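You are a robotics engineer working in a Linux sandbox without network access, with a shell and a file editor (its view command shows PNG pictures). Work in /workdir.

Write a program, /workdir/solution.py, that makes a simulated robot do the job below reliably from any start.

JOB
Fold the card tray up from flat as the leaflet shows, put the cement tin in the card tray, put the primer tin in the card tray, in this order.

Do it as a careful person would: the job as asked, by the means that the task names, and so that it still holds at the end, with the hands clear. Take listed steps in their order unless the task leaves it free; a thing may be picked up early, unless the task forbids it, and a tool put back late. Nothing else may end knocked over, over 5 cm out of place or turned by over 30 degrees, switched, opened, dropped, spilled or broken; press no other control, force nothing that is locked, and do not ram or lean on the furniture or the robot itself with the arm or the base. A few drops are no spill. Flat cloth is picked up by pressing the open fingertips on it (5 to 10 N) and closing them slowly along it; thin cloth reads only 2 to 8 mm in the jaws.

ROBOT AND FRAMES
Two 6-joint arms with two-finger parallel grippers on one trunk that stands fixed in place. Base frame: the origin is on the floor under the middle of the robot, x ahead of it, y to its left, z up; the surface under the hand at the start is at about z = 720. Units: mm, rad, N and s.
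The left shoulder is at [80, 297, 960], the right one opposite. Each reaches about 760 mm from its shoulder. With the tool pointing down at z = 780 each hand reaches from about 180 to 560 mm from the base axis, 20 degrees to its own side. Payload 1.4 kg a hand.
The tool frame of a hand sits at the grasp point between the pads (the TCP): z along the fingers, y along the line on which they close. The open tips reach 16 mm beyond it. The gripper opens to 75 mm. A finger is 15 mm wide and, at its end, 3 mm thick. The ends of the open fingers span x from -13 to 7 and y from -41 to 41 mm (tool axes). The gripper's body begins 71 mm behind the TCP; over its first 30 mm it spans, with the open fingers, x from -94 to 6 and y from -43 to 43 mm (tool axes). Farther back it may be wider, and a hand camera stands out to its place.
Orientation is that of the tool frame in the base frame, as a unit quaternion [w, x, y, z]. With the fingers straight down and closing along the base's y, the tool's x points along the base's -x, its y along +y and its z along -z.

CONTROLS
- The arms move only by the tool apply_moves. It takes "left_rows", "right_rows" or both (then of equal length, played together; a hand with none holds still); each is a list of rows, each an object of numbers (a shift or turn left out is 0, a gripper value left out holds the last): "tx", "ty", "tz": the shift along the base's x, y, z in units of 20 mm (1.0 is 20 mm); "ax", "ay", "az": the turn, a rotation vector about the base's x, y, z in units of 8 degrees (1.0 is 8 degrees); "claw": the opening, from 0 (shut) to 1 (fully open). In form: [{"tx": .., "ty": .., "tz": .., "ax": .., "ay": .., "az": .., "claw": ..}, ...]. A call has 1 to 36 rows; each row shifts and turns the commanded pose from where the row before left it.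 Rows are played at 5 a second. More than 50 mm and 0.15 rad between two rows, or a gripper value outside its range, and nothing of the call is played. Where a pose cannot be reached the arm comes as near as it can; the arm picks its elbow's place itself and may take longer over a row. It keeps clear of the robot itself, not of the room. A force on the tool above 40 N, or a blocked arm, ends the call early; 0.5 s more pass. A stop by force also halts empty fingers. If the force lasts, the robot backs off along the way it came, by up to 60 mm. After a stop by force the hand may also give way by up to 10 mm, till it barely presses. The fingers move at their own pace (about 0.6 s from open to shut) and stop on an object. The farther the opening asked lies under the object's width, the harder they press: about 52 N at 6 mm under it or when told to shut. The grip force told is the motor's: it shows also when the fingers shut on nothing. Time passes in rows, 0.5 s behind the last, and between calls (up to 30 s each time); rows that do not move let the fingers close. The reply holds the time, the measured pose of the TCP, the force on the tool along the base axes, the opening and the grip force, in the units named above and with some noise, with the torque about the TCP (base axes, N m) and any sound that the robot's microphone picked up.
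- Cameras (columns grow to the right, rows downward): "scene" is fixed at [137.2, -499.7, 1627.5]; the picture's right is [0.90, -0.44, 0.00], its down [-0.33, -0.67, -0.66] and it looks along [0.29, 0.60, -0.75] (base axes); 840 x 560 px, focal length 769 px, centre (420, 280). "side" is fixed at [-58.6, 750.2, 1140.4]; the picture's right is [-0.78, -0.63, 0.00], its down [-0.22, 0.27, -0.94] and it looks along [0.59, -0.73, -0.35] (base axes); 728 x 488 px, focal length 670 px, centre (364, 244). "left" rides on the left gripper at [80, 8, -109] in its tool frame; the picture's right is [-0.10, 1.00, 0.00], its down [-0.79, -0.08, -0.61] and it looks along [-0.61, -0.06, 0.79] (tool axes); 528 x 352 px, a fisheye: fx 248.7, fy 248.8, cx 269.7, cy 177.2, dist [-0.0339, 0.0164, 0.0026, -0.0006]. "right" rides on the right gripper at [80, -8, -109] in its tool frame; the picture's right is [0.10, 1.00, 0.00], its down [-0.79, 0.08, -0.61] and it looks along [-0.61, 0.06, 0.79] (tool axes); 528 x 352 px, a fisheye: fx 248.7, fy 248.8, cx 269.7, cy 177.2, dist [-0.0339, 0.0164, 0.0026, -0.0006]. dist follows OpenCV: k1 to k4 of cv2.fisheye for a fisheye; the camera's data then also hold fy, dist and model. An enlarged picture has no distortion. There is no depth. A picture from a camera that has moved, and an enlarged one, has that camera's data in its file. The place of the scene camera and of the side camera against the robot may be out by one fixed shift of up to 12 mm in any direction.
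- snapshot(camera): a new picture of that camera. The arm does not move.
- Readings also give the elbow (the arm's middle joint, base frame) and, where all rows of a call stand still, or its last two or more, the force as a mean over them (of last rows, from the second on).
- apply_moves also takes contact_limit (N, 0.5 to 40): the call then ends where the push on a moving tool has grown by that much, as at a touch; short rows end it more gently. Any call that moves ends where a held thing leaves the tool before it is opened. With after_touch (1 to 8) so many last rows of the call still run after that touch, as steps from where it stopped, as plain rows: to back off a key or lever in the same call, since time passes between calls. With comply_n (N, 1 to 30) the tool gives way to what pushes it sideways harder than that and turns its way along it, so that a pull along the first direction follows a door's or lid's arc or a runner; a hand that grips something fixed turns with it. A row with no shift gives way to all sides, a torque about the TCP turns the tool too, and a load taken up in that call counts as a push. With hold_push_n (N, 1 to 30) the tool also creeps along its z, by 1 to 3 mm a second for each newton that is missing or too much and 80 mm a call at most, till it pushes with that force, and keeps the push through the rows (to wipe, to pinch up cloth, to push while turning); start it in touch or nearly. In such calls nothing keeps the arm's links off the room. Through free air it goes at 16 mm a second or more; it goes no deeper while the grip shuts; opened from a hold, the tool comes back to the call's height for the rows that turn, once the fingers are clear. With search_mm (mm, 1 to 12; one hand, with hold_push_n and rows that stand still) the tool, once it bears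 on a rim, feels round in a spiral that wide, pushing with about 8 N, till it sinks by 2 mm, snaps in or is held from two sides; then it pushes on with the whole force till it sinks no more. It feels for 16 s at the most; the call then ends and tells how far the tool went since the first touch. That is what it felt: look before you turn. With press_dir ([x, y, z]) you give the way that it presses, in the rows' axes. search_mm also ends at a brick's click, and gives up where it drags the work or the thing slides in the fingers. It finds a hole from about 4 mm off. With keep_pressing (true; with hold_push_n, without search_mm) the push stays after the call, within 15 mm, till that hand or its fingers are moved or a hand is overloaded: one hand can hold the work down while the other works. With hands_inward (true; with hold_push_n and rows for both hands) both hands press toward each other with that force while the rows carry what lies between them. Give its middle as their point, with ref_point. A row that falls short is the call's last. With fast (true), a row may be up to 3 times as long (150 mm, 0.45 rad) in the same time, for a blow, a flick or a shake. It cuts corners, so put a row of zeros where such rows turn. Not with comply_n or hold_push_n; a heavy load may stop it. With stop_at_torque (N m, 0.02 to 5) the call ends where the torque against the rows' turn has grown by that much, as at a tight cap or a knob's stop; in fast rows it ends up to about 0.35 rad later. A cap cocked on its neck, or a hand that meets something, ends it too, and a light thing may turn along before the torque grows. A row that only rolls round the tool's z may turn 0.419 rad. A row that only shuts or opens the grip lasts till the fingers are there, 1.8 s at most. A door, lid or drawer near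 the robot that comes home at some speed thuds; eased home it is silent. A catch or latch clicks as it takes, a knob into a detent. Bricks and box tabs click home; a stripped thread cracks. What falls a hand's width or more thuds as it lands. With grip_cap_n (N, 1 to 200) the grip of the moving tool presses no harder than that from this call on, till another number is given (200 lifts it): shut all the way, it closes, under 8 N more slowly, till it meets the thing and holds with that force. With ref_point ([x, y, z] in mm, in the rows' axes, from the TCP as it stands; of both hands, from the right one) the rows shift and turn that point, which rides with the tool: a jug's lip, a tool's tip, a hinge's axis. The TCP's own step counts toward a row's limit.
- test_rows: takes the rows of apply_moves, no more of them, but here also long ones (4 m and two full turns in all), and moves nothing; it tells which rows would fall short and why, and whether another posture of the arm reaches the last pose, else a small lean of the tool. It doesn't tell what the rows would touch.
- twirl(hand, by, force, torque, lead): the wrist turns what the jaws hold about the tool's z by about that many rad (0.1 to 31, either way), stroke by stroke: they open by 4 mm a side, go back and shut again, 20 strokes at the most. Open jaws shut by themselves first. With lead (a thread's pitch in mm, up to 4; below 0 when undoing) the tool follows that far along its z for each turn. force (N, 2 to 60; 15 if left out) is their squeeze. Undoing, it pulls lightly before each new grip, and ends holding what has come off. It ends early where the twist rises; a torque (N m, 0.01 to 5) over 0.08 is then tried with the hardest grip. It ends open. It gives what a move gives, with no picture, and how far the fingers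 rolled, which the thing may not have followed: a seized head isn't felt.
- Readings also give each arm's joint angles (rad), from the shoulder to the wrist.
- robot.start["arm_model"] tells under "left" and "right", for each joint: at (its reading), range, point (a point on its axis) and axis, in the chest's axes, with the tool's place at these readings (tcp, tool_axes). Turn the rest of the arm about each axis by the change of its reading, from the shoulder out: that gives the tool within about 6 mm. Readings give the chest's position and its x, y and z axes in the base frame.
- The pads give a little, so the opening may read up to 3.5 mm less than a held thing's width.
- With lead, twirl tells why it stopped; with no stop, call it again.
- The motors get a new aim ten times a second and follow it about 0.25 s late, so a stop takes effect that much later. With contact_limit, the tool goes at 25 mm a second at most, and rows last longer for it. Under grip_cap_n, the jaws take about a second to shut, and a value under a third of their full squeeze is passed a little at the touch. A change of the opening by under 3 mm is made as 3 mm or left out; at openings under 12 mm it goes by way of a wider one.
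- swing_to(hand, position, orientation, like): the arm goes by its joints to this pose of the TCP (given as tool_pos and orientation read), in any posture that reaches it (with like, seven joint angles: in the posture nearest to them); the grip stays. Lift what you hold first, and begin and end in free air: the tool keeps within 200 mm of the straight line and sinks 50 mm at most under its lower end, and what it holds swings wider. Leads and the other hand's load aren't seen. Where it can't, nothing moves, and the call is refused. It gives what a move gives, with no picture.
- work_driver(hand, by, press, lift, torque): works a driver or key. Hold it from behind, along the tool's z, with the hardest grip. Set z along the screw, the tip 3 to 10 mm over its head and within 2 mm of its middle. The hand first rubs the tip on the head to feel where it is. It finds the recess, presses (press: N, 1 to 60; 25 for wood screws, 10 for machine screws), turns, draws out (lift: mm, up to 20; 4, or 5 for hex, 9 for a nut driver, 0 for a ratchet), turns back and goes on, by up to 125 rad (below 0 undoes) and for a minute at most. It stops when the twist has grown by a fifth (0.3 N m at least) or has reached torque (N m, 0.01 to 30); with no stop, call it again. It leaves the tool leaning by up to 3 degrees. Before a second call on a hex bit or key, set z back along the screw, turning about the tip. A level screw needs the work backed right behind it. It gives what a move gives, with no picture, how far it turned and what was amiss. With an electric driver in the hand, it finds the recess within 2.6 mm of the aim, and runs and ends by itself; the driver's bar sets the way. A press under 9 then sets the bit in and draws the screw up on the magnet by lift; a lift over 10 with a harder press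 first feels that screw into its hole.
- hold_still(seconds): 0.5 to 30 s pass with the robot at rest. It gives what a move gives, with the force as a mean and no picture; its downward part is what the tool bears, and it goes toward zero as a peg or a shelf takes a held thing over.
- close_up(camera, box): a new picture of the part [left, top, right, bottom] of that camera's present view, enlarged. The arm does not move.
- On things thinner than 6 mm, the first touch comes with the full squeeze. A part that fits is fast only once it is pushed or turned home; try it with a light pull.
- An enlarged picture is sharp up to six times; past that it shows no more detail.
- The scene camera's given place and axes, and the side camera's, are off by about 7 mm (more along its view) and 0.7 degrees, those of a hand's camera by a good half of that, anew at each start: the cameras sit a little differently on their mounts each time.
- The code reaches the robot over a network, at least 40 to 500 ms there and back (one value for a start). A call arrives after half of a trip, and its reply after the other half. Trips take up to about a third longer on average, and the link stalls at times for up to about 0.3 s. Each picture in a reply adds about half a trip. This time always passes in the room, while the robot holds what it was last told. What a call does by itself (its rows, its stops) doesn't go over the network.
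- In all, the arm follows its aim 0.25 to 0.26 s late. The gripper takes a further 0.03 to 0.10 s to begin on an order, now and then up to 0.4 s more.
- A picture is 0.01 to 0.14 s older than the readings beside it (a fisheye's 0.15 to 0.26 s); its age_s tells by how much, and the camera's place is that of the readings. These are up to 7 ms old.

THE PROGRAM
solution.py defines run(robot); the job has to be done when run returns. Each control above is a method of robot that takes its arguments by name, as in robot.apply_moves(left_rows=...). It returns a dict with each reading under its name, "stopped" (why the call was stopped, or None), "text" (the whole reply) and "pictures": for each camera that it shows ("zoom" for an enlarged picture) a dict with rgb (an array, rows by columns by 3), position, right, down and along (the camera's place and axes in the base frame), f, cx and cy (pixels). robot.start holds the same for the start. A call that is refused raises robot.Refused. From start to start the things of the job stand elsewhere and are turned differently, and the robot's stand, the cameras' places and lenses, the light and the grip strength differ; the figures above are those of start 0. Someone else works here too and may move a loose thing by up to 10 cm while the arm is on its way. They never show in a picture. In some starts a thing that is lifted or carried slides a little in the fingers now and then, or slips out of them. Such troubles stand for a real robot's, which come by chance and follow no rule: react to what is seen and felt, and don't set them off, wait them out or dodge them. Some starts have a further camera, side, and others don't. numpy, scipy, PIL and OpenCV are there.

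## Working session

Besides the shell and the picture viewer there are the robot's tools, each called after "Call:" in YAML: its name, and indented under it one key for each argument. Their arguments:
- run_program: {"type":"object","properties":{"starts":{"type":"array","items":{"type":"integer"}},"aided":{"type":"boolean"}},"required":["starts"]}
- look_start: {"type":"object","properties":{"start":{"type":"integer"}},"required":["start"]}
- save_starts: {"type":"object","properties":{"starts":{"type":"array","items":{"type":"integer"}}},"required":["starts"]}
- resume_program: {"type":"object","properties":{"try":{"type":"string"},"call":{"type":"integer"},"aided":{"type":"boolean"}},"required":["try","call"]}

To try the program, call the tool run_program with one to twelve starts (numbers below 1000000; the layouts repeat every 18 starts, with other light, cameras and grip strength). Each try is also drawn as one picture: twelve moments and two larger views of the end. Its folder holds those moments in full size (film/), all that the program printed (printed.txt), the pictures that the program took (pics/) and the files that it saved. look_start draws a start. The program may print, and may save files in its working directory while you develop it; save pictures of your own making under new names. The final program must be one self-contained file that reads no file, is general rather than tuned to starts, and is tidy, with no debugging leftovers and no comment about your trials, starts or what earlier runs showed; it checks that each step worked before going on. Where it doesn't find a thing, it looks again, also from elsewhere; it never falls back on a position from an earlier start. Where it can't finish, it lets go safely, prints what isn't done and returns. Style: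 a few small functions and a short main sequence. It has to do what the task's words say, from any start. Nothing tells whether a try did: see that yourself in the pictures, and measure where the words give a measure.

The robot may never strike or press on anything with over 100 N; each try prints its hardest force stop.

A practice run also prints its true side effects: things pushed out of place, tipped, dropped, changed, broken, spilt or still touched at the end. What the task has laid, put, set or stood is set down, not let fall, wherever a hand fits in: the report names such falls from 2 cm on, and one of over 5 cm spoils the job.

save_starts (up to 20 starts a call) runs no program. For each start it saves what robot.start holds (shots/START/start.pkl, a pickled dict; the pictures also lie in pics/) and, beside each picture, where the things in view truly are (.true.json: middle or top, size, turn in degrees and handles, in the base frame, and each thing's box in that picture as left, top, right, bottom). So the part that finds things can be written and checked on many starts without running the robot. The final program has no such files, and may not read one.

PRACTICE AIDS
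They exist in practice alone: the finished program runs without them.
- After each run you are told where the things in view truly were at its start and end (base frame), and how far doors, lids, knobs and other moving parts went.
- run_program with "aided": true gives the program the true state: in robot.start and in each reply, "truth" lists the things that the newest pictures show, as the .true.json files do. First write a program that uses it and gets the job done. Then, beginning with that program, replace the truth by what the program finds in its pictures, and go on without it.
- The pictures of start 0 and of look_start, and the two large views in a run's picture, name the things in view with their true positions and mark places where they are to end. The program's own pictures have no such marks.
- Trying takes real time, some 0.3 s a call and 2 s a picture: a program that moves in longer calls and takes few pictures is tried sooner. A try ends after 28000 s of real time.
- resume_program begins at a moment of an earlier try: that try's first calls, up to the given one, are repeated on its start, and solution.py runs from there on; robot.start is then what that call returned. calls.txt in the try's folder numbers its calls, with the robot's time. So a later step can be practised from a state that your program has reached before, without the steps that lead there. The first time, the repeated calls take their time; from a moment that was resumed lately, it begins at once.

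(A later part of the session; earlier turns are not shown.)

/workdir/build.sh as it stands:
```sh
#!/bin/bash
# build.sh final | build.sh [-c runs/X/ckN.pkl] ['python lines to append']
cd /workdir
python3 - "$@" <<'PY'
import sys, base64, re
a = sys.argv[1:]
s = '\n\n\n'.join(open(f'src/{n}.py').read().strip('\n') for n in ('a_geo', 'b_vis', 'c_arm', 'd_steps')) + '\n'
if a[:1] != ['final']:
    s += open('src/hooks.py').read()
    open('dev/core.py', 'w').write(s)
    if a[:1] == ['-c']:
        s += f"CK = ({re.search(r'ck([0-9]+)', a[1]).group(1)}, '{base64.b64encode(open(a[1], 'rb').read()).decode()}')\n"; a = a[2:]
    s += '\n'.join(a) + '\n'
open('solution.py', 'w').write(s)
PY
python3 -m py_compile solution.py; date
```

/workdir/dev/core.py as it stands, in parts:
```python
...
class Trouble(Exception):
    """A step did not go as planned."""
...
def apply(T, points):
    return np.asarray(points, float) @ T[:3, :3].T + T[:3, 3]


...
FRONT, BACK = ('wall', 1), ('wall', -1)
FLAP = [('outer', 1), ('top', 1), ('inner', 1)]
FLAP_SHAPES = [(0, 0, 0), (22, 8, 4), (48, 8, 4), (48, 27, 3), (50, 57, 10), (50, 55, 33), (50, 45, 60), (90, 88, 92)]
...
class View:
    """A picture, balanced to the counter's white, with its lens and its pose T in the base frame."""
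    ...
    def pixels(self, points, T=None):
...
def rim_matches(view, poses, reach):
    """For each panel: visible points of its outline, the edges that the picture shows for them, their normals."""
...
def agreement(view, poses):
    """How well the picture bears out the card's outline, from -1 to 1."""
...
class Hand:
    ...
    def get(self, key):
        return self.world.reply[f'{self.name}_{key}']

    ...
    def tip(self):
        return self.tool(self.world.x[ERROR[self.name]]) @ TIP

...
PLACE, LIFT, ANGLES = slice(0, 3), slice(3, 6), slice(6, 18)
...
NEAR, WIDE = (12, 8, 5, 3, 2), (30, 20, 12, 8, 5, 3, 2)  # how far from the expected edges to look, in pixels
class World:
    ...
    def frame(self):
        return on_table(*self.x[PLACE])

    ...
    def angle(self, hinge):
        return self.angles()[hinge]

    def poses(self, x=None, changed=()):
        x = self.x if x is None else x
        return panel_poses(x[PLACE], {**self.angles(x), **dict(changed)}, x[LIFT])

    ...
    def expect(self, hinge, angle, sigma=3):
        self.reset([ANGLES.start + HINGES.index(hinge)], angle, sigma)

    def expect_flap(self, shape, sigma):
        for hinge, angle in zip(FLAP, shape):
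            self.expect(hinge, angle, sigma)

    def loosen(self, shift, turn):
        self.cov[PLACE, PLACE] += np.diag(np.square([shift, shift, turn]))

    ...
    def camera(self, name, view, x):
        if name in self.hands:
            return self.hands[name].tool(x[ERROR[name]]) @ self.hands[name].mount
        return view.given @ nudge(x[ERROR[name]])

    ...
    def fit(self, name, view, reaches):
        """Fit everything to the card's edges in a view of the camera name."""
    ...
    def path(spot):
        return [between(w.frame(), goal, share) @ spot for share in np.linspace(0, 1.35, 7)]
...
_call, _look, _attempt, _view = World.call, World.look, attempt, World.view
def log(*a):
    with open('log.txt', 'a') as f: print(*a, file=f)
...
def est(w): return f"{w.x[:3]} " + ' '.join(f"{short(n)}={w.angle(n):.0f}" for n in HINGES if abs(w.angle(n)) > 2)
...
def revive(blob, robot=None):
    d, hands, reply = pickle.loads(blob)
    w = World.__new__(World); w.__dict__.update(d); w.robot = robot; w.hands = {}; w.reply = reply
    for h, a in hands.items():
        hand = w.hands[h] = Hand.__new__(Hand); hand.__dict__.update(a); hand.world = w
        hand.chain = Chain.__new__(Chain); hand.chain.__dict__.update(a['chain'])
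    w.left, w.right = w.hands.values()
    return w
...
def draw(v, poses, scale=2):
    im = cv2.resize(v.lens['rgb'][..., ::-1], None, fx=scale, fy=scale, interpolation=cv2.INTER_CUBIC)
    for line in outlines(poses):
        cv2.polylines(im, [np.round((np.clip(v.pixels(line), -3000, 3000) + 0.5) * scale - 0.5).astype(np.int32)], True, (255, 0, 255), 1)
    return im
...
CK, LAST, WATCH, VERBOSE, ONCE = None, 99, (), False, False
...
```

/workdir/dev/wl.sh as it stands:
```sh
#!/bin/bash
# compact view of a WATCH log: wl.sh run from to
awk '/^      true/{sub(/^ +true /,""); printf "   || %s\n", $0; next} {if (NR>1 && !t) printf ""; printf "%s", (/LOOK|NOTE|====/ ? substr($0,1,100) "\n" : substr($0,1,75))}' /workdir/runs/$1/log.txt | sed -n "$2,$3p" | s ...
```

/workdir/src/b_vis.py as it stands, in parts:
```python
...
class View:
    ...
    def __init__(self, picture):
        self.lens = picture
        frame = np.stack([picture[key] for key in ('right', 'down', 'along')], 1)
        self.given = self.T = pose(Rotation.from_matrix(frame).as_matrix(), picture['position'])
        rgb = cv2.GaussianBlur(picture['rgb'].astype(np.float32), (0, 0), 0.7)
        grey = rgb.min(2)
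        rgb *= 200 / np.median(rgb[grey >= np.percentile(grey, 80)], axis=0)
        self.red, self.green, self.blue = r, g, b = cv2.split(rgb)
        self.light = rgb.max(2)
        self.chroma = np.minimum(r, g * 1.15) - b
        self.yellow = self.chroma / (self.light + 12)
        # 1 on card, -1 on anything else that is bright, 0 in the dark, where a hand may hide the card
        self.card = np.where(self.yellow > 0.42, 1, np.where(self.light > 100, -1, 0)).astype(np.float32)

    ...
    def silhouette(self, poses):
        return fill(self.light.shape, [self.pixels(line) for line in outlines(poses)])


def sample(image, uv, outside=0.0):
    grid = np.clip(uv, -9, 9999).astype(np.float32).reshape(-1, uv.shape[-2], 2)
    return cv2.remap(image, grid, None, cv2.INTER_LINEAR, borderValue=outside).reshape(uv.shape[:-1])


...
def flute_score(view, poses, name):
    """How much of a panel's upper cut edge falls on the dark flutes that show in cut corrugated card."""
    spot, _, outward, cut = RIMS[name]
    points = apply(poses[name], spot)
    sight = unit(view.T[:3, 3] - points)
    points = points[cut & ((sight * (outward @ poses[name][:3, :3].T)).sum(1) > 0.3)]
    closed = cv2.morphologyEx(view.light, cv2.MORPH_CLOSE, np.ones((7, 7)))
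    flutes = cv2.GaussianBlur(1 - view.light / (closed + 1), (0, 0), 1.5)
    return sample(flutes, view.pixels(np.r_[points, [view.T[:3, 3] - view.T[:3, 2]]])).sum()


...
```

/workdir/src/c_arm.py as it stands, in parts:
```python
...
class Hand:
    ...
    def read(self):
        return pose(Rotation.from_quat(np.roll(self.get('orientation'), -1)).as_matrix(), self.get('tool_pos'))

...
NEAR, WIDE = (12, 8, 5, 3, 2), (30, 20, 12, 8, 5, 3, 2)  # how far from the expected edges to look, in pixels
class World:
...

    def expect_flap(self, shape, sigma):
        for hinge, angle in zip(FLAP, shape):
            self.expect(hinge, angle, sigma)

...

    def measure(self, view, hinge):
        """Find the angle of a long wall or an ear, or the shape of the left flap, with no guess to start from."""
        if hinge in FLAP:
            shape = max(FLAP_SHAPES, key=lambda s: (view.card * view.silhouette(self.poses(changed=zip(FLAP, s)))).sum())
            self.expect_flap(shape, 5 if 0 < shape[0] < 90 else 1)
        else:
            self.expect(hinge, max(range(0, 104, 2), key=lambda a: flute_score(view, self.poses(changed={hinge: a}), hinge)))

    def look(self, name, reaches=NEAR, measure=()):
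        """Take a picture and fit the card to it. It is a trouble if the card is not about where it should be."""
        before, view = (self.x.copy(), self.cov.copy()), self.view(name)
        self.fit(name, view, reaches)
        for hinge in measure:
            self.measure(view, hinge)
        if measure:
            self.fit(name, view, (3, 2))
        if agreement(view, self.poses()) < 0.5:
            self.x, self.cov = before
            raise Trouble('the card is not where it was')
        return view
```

```bash
cd /workdir
cat > dev/offl.py <<'EOF'
import sys, glob, pickle
sys.path.insert(0, '/workdir/dev')
from core import *
import core
def load(f):
    name, pic, blob = pickle.load(open(f, 'rb'))
    pic['rgb'] = cv2.imdecode(pic['rgb'], -1)
    w = revive(blob)
    def view(name):
        v = w.last = View(pic); v.T = w.camera(name, v, w.x); return v
    w.view = view
    return name, w
def true_angles(w):
    T = getattr(w, 'truth', {}); out = {}
    if 'card tray' not in T: return out
    c = np.array(T['card tray']['centre']); R = w.frame()[:3, :3]
    for n, t in T.items():
        if 'now' not in t: continue
        sg = 1 if np.cos(np.radians(T['card tray']['yaw'] - w.x[2])) < 0 else -1
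        sg *= SIGN.get(w.layout, 1) if hasattr(w, 'layout') else 1
        e = sg * (1 if 'left' in n else -1); s = sg * (1 if 'front' in n else -1)
        k = ('ear', e, s) if 'ear' in n else ('outer', e) if 'outer' in n else ('top', e) if 'top' in n else ('inner', e) if 'inner' in n else ('wall', s)
        out[k] = t['now']
    return out
SIGN = {}
def look0(w, *a, **k): return core._look(w, *a, **k)
EOF
cat > dev/t_meas.py <<'EOF'
from offl import *
rng = np.random.default_rng(0)
for f in sorted(glob.glob('/workdir/runs/046_*/v*.pkl')):
    name, w = load(f)
    if name != 'left': continue
    t = np.linalg.inv(w.frame()) @ w.left.tip()
    if t[2, 2] > -0.99 or abs(t[1, 3]) > 12 or not 90 < t[2, 3] < 125 or abs(t[0, 3]) < 100: continue
    end = 1 if t[0, 3] > 0 else -1; A = true_angles(w)
    if A.get(FRONT, 0) < 30: continue
    hs = [FRONT, BACK, ('ear', end, 1), ('ear', end, -1), ('outer', end), ('top', end), ('inner', end)]
    line = f"{f[14:-4]} e{end} true " + ' '.join('%3.0f' % A.get(h, -1) for h in hs)
    for k in range(2):
        name, w = load(f)
        w.x[PLACE] += rng.uniform(-1, 1, 3) * (8, 8, 3); w.loosen(10, 4)
        for h in hs[:2]: w.expect(h, rng.uniform(62, 92), 15)
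        for h in hs[2:4]: w.expect(h, rng.choice([0, 80]), 3)
        if end > 0: w.expect_flap(FLAP_SHAPES[rng.choice([0, 3, 5])], 3)
        try: v = look0(w, 'left', WIDE, hs[2:4] + FLAP[:1] * (end > 0))
        except Trouble: line += ' FAILED'
        line += ' | ' + ' '.join('%3.0f' % w.angle(h) for h in hs) + ' a%.2f' % agreement(w.last, w.poses())
    print(line)
EOF
cd dev; python3 t_meas.py
```

```text
046_start0/v063 e-1 true  66  74   1  -1   0   0   0 |  71  72  32  -0   0   0   0 a0.88 |  71  72  32  -0   0   0   0 a0.88
046_start0/v075 e-1 true  65  76   1  82   1   0   0 |  67  74   0  84   0   0   0 a0.93 |  52  73  67  85   0   0   0 a0.83
046_start0/v087 e-1 true  66  75  80  82   1   0   0 |  70  74  80  83   0   0   0 a0.94 |  69  74  81  84   0   0   0 a0.94
046_start0/v098 e1 true  66  75  -0  -1   0   0   0 |  67  75  -0  15  -0  -0  -0 a0.93 |  67  74   0  18  -0  -0  -0 a0.93
046_start0/v110 e1 true  65  76  -0  82   1  -0   0 FAILED |  88  64  80   0  48  27   3 a0.14 |  68  74  -0  83   1   0   0 a0.93
046_start0/v122 e1 true  66  76  81  82   1  -0   0 |  66  74  81  82   0   0   0 a0.91 |  68  89  85  85  47  27   3 a0.62
046_start0/v157 e1 true  65  75  81  82   1   0   0 FAILED |  90  76  80  80  48  27   3 a-0.04 FAILED |  84  83   0  80  50  55  33 a0.02
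046_start0/v251 e1 true  83  75  81  82  49  27   2 |  76  82  83  80  47  27   3 a0.70 |  84  75  80  81  50  26   1 a0.92
046_start0/v266 e1 true  66  90  81  86  48  27   2 |  76  82  80  90  47  27   3 a0.74 |  76  82  79  90  47  27   3 a0.74
046_start0/v281 e1 true  92  89  88  85  45  27   1 |  91  89  86  84  45  27   2 a0.90 |  90  89  88  86  47  25   1 a0.91
046_start17/v057 e-1 true  64  74   1  -1   0   0   0 |  67  72   1  -1   0   0   0 a0.94 |  67  72   1  -1   0   0   0 a0.94
046_start17/v069 e-1 true  64  74   1  82   1   0   0 |  67  73   1  84   0   0   0 a0.94 |  66  74   1  84   0   0   0 a0.94
046_start17/v081 e-1 true  65  74  80  81   1   0   0 |  66  72  82  84   0   0   0 a0.94 |  67  73  82  97   0   0   0 a0.94
046_start17/v092 e1 true  65  74   0  -1   0   0   0 |  66  72   0   9  -0   0   0 a0.94 |  82  55   6  13  -1  -0  -0 a0.80
046_start17/v104 e1 true  64  74   0  82   1   0   0 |  89  41   2  81  47  27   3 a0.77 |  53  83  -4   0   0   0   0 a0.77
046_start17/v116 e1 true  65  74  81  82   1   0   0 |  65  72  82  83   1   0   0 a0.93 |  65  72  82  83   1   0   0 a0.93
046_start17/v151 e1 true  82  74  81  82  49  27   2 |  83  74  80  82  48  27   3 a0.92 |  95  57  60  74   1   1   0 a0.70
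046_start17/v166 e1 true  64  92  81  88  48  27   2 |  62  97  82  84  50  25   1 a0.85 |  86  74  84 102   1   0   0 a0.64
046_start17/v212 e1 true  84  74  81  82  43  27   1 |  89  72  80  83  49  24   0 a0.85 |  76  83  84  19  46  26   2 a0.73
046_start17/v227 e1 true  85  92  81  88  43  27   1 |  85  93  80  87  46  14   9 a0.95 |  86  92  83  89  45  25   2 a0.95
046_start17/v273 e1 true  84  74  81  82  43  27   1 |  85  74  82  83  44  26   2 a0.93 |  85  74  81  82  44  26   2 a0.93
046_start17/v288 e1 true  65  92  81  88  43  27   1 |  65  93  82  88  44  27   3 a0.95 |  65  92  82  88  47  13   8 a0.95
046_start17/v303 e1 true  92  92  87  87  43  27   1 |  91  91  87  87  43  26   2 a0.93 |  92  91  88  88  44  26   2 a0.93
046_start17/v333 e1 true  90  91  89  89  89  92  88 |  89  94  76  28  90  88  92 a0.68 |  91  92  -2  -2  51  56  10 a0.94
046_start17/v344 e-1 true  90  91  80  82   0   0   0 |  78  91  26  83   0   0   0 a0.65 |  91  91  12  83   0   0   0 a0.90
046_start17/v370 e1 true  90  89  86  85  48  33   2 |  96  82  83  86  48  27   3 a0.77 |  89  90  86  85  50  27   2 a0.92
046_start6/v154 e-1 true  63  74   1  -1   0   0   0 |  66  86   1 104  -0   1   0 a0.77 |  66  74   1   2  -0   0   0 a0.94
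046_start6/v166 e-1 true  63  75   1  81   1   0   0 |  66  76   1  83  -0   1   0 a0.98 |  66  76   1  82  -0   1   0 a0.98
046_start6/v178 e-1 true  64  75  80  81   1   0   0 |  65  76  81  81  -0   1   0 a0.97 |  66  76  80  81  -0   1   0 a0.97
046_start6/v189 e1 true  64  74   0  -1   0   0   0 |  49  85 100   6   0  -0  -0 a0.68 |  46  87 100   6   0   0   0 a0.64
046_start6/v201 e1 true  63  75   0  77   1   0   0 |  84  65   6  81  -1  -0  -0 a0.68 |  68  73   1  81  -1  -0  -0 a0.96
```

```bash
cd /workdir/dev; cat > t_m2.py <<'EOF'
from offl import *
ims = []
for f, end, d, wl in (('046_start6/v189', 1, (8, 3, 2), (75, 80)), ('046_start17/v104', 1, (-8, 3, -2), (75, 80))):
    name, w = load(f'/workdir/runs/{f}.pkl')
    w.x[PLACE] += d; w.loosen(10, 4)
    for h, a in zip((FRONT, BACK), wl): w.expect(h, a, 15)
    w.expect(('ear', 1, 1), 80, 3)
    v = w.view('left')
    ms = rim_matches(v, w.poses(), 30); im = draw(v, w.poses())
    for n, local, edge, normal in ms:
        for p, e in zip(v.pixels(apply(w.poses()[n], local)), edge): cv2.line(im, tuple((p * 2).astype(int)), tuple((e * 2).astype(int)), (255, 0, 0), 1)
    ims.append(im); w.fit('left', v, WIDE); ims.append(draw(v, w.poses())); print(est(w))
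cv2.imwrite('t.png', np.vstack([np.hstack([i[:520, 150:900] for i in ims[:2]]), np.hstack([i[:520, 150:900] for i in ims[2:]])]))
EOF
python3 t_m2.py
```

```text
[406.8 263.1  98.6] w+=65 w-=72 e++=80 e-+=81 e--=83
[409.6 263.7 100.9] w+=67 w-=73 e++=80 e+-=86 e-+=82 e--=84
```

View /workdir/dev/t.png

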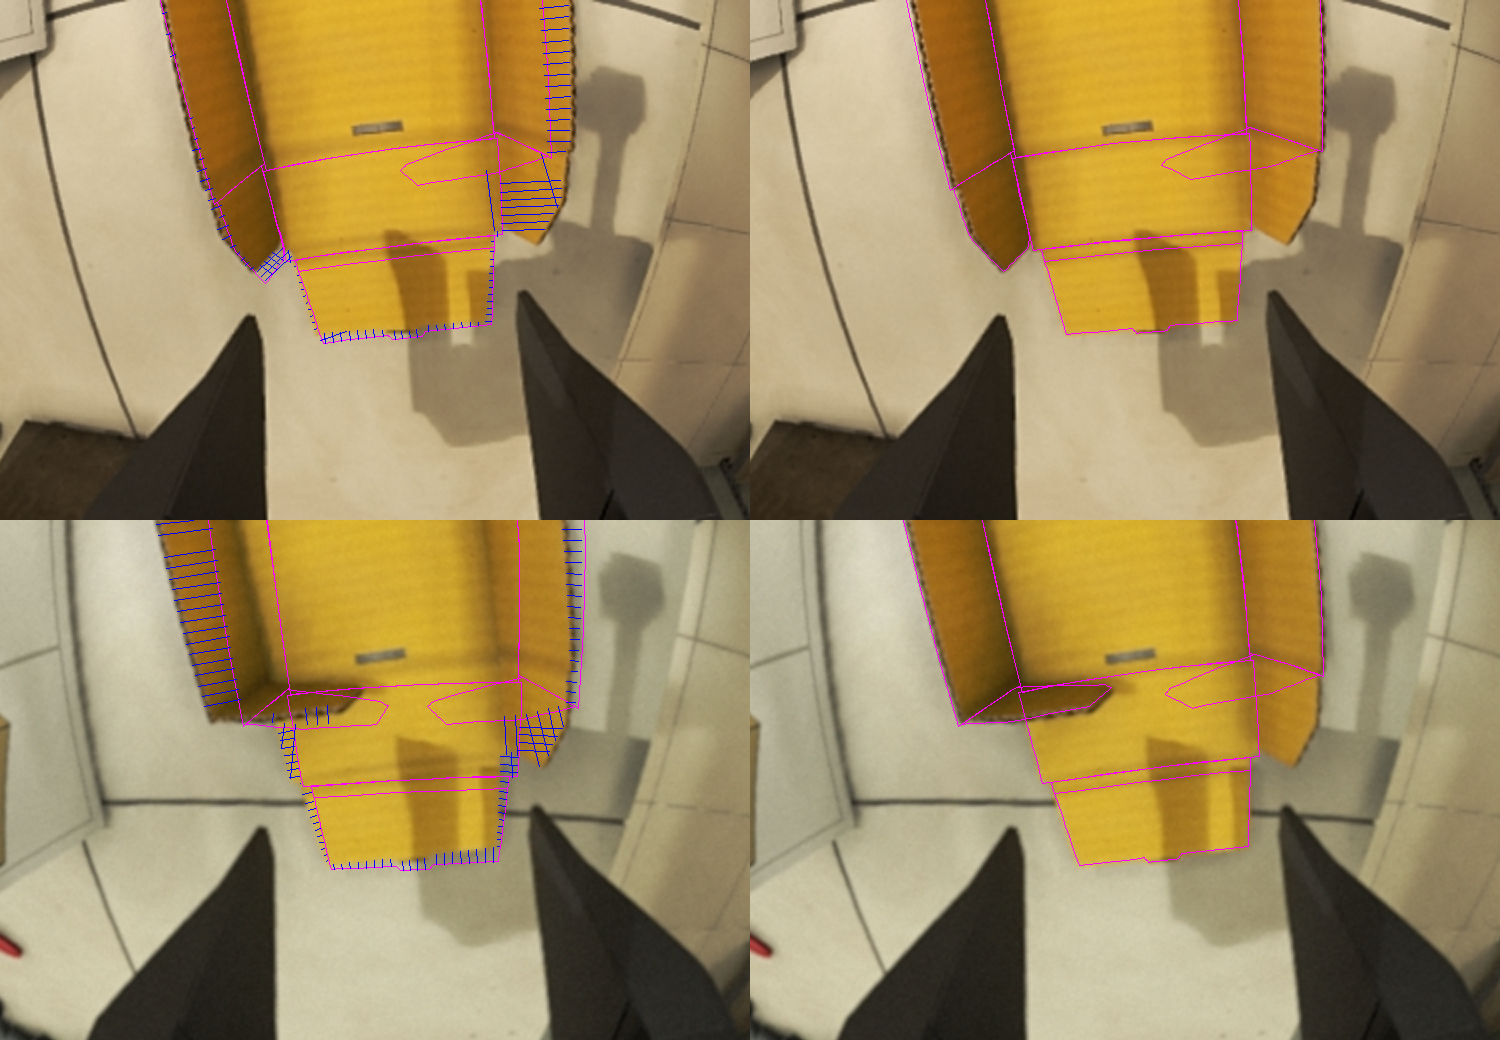

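```bash
cd /workdir; python3 - <<'EOF'
p='src/c_arm.py'; s=open(p).read()
i=s.index('    def measure(self, view, hinge):')
s=s[:i]+'''    def measure(self, view, hinge):
        """Find the angle of a long wall or an ear, or the shape of the left flap, with no guess to start from."""
        group, shapes = (FLAP, FLAP_SHAPES) if hinge in FLAP else ([hinge], np.arange(0, 98, 2)[:, None])

        def score(shape):
            poses = self.poses(changed=zip(group, shape))
            return (view.card * view.silhouette(poses)).sum() + 200 * flute_score(view, poses, hinge)
        shape = max(shapes, key=score)
        self.expect_all(group, shape, 1 if shape[0] == 0 or min(shape) > 85 and hinge in FLAP else 6)

    def look(self, name, reaches=NEAR, measure=()):
        """Take a picture and fit the card to it. It is a trouble if the card is not about where it should be."""
        before, view = (self.x.copy(), self.cov.copy()), self.view(name)
        for _ in range(2 if measure else 1):
            self.cov = before[1].copy()
            for hinge in measure:
                self.measure(view, hinge)
            self.fit(name, view, reaches)
            reaches = (5, 3, 2)
        if agreement(view, self.poses()) < 0.5:
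            self.x, self.cov = before
            raise Trouble('the card is not where it was')
        return view
'''
s=s.replace('''    def expect_flap(self, shape, sigma):
        for hinge, angle in zip(FLAP, shape):
''','''    def expect_all(self, hinges, angles, sigma):
        for hinge, angle in zip(hinges, angles):
''')
open(p,'w').write(s)
p='src/b_vis.py'; s=open(p).read()
s=s.replace('''    closed = cv2.morphologyEx(view.light, cv2.MORPH_CLOSE, np.ones((7, 7)))
    flutes = cv2.GaussianBlur(1 - view.light / (closed + 1), (0, 0), 1.5)
    return sample(flutes, ''','''    return sample(view.flutes, ''')
s=s.replace('''        # 1 on card,''','''        closed = cv2.morphologyEx(self.light, cv2.MORPH_CLOSE, np.ones((7, 7)))
        self.flutes = cv2.GaussianBlur((closed - self.light) / (closed + 1), (0, 0), 1.5)
        # 1 on card,''')
open(p,'w').write(s)
p='src/d_steps.py'; s=open(p).read()
s=s.replace('w.expect_flap(','w.expect_all(FLAP, ')
open(p,'w').write(s)
p='dev/t_meas.py'; s=open(p).read()
s=s.replace('w.expect_flap(','w.expect_all(FLAP, ').replace("hs[2:4] + FLAP[:1] * (end > 0)","FLAP[:1] * (end > 0) + hs[:4]")
s=s.replace("    print(line)","    print(line) if bad else None").replace("        line += ' | '","        bad |= any(abs(w.angle(h) - A.get(h, 0)) > t for h, t in zip(hs, (4, 4, 6, 6, 6, 14, 14)))\n        line += ' | '").replace("    for k in range(2):","    bad = False\n    for k in range(2):")
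open(p,'w').write(s)
EOF
./build.sh; cd dev; time python3 t_meas.py
```

```text
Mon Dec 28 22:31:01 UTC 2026
046_start0/v075 e-1 true  65  76   1  82   1   0   0 |  66  74   0  85   0   0   0 a0.93 |  70  73   0  84   0   0   0 a0.93
046_start0/v098 e1 true  66  75  -0  -1   0   0   0 |  67  74  -0  -1  -0  -0  -0 a0.95 |  77  65   3  -5  -0  -0  -0 a0.89
046_start0/v110 e1 true  65  76  -0  82   1  -0   0 |  34  75  44  84   0   0   0 a0.93 |  68  75  -0  83   0   0   0 a0.93
046_start0/v157 e1 true  65  75  81  82   1   0   0 FAILED |  90  76  80  80  48  27   3 a-0.04 FAILED |  84  83   0  80  50  55  33 a0.01
046_start17/v333 e1 true  90  91  89  89  89  92  88 |  91  91  78  78  90  88  92 a0.94 |  91  92  78  78  90  88  92 a0.94
046_start17/v370 e1 true  90  89  86  85  48  33   2 |  96  90  86  86  50  27   2 a0.91 |  89  90  87  86  50  27   3 a0.93
real	0m55.497s
user	0m55.358s
sys	0m0.163s
```

```bash
cd /workdir && wc -l src/*.py && cat build.sh
```

```text
  148 src/a_geo.py
  213 src/b_vis.py
  268 src/c_arm.py
  476 src/d_steps.py
   80 src/hooks.py
 1185 total
#!/bin/bash
# build.sh final | build.sh [-c runs/X/ckN.pkl] ['python lines to append']
cd /workdir
python3 - "$@" <<'PY'
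import sys, base64, re
a = sys.argv[1:]
s = '\n\n\n'.join(open(f'src/{n}.py').read().strip('\n') for n in ('a_geo', 'b_vis', 'c_arm', 'd_steps')) + '\n'
if a[:1] != ['final']:
    s += open('src/hooks.py').read()
    open('dev/core.py', 'w').write(s)
    if a[:1] == ['-c']:
        s += f"CK = ({re.search(r'ck([0-9]+)', a[1]).group(1)}, '{base64.b64encode(open(a[1], 'rb').read()).decode()}')\n"; a = a[2:]
    s += '\n'.join(a) + '\n'
open('solution.py', 'w').write(s)
PY
python3 -m py_compile solution.py; date
```

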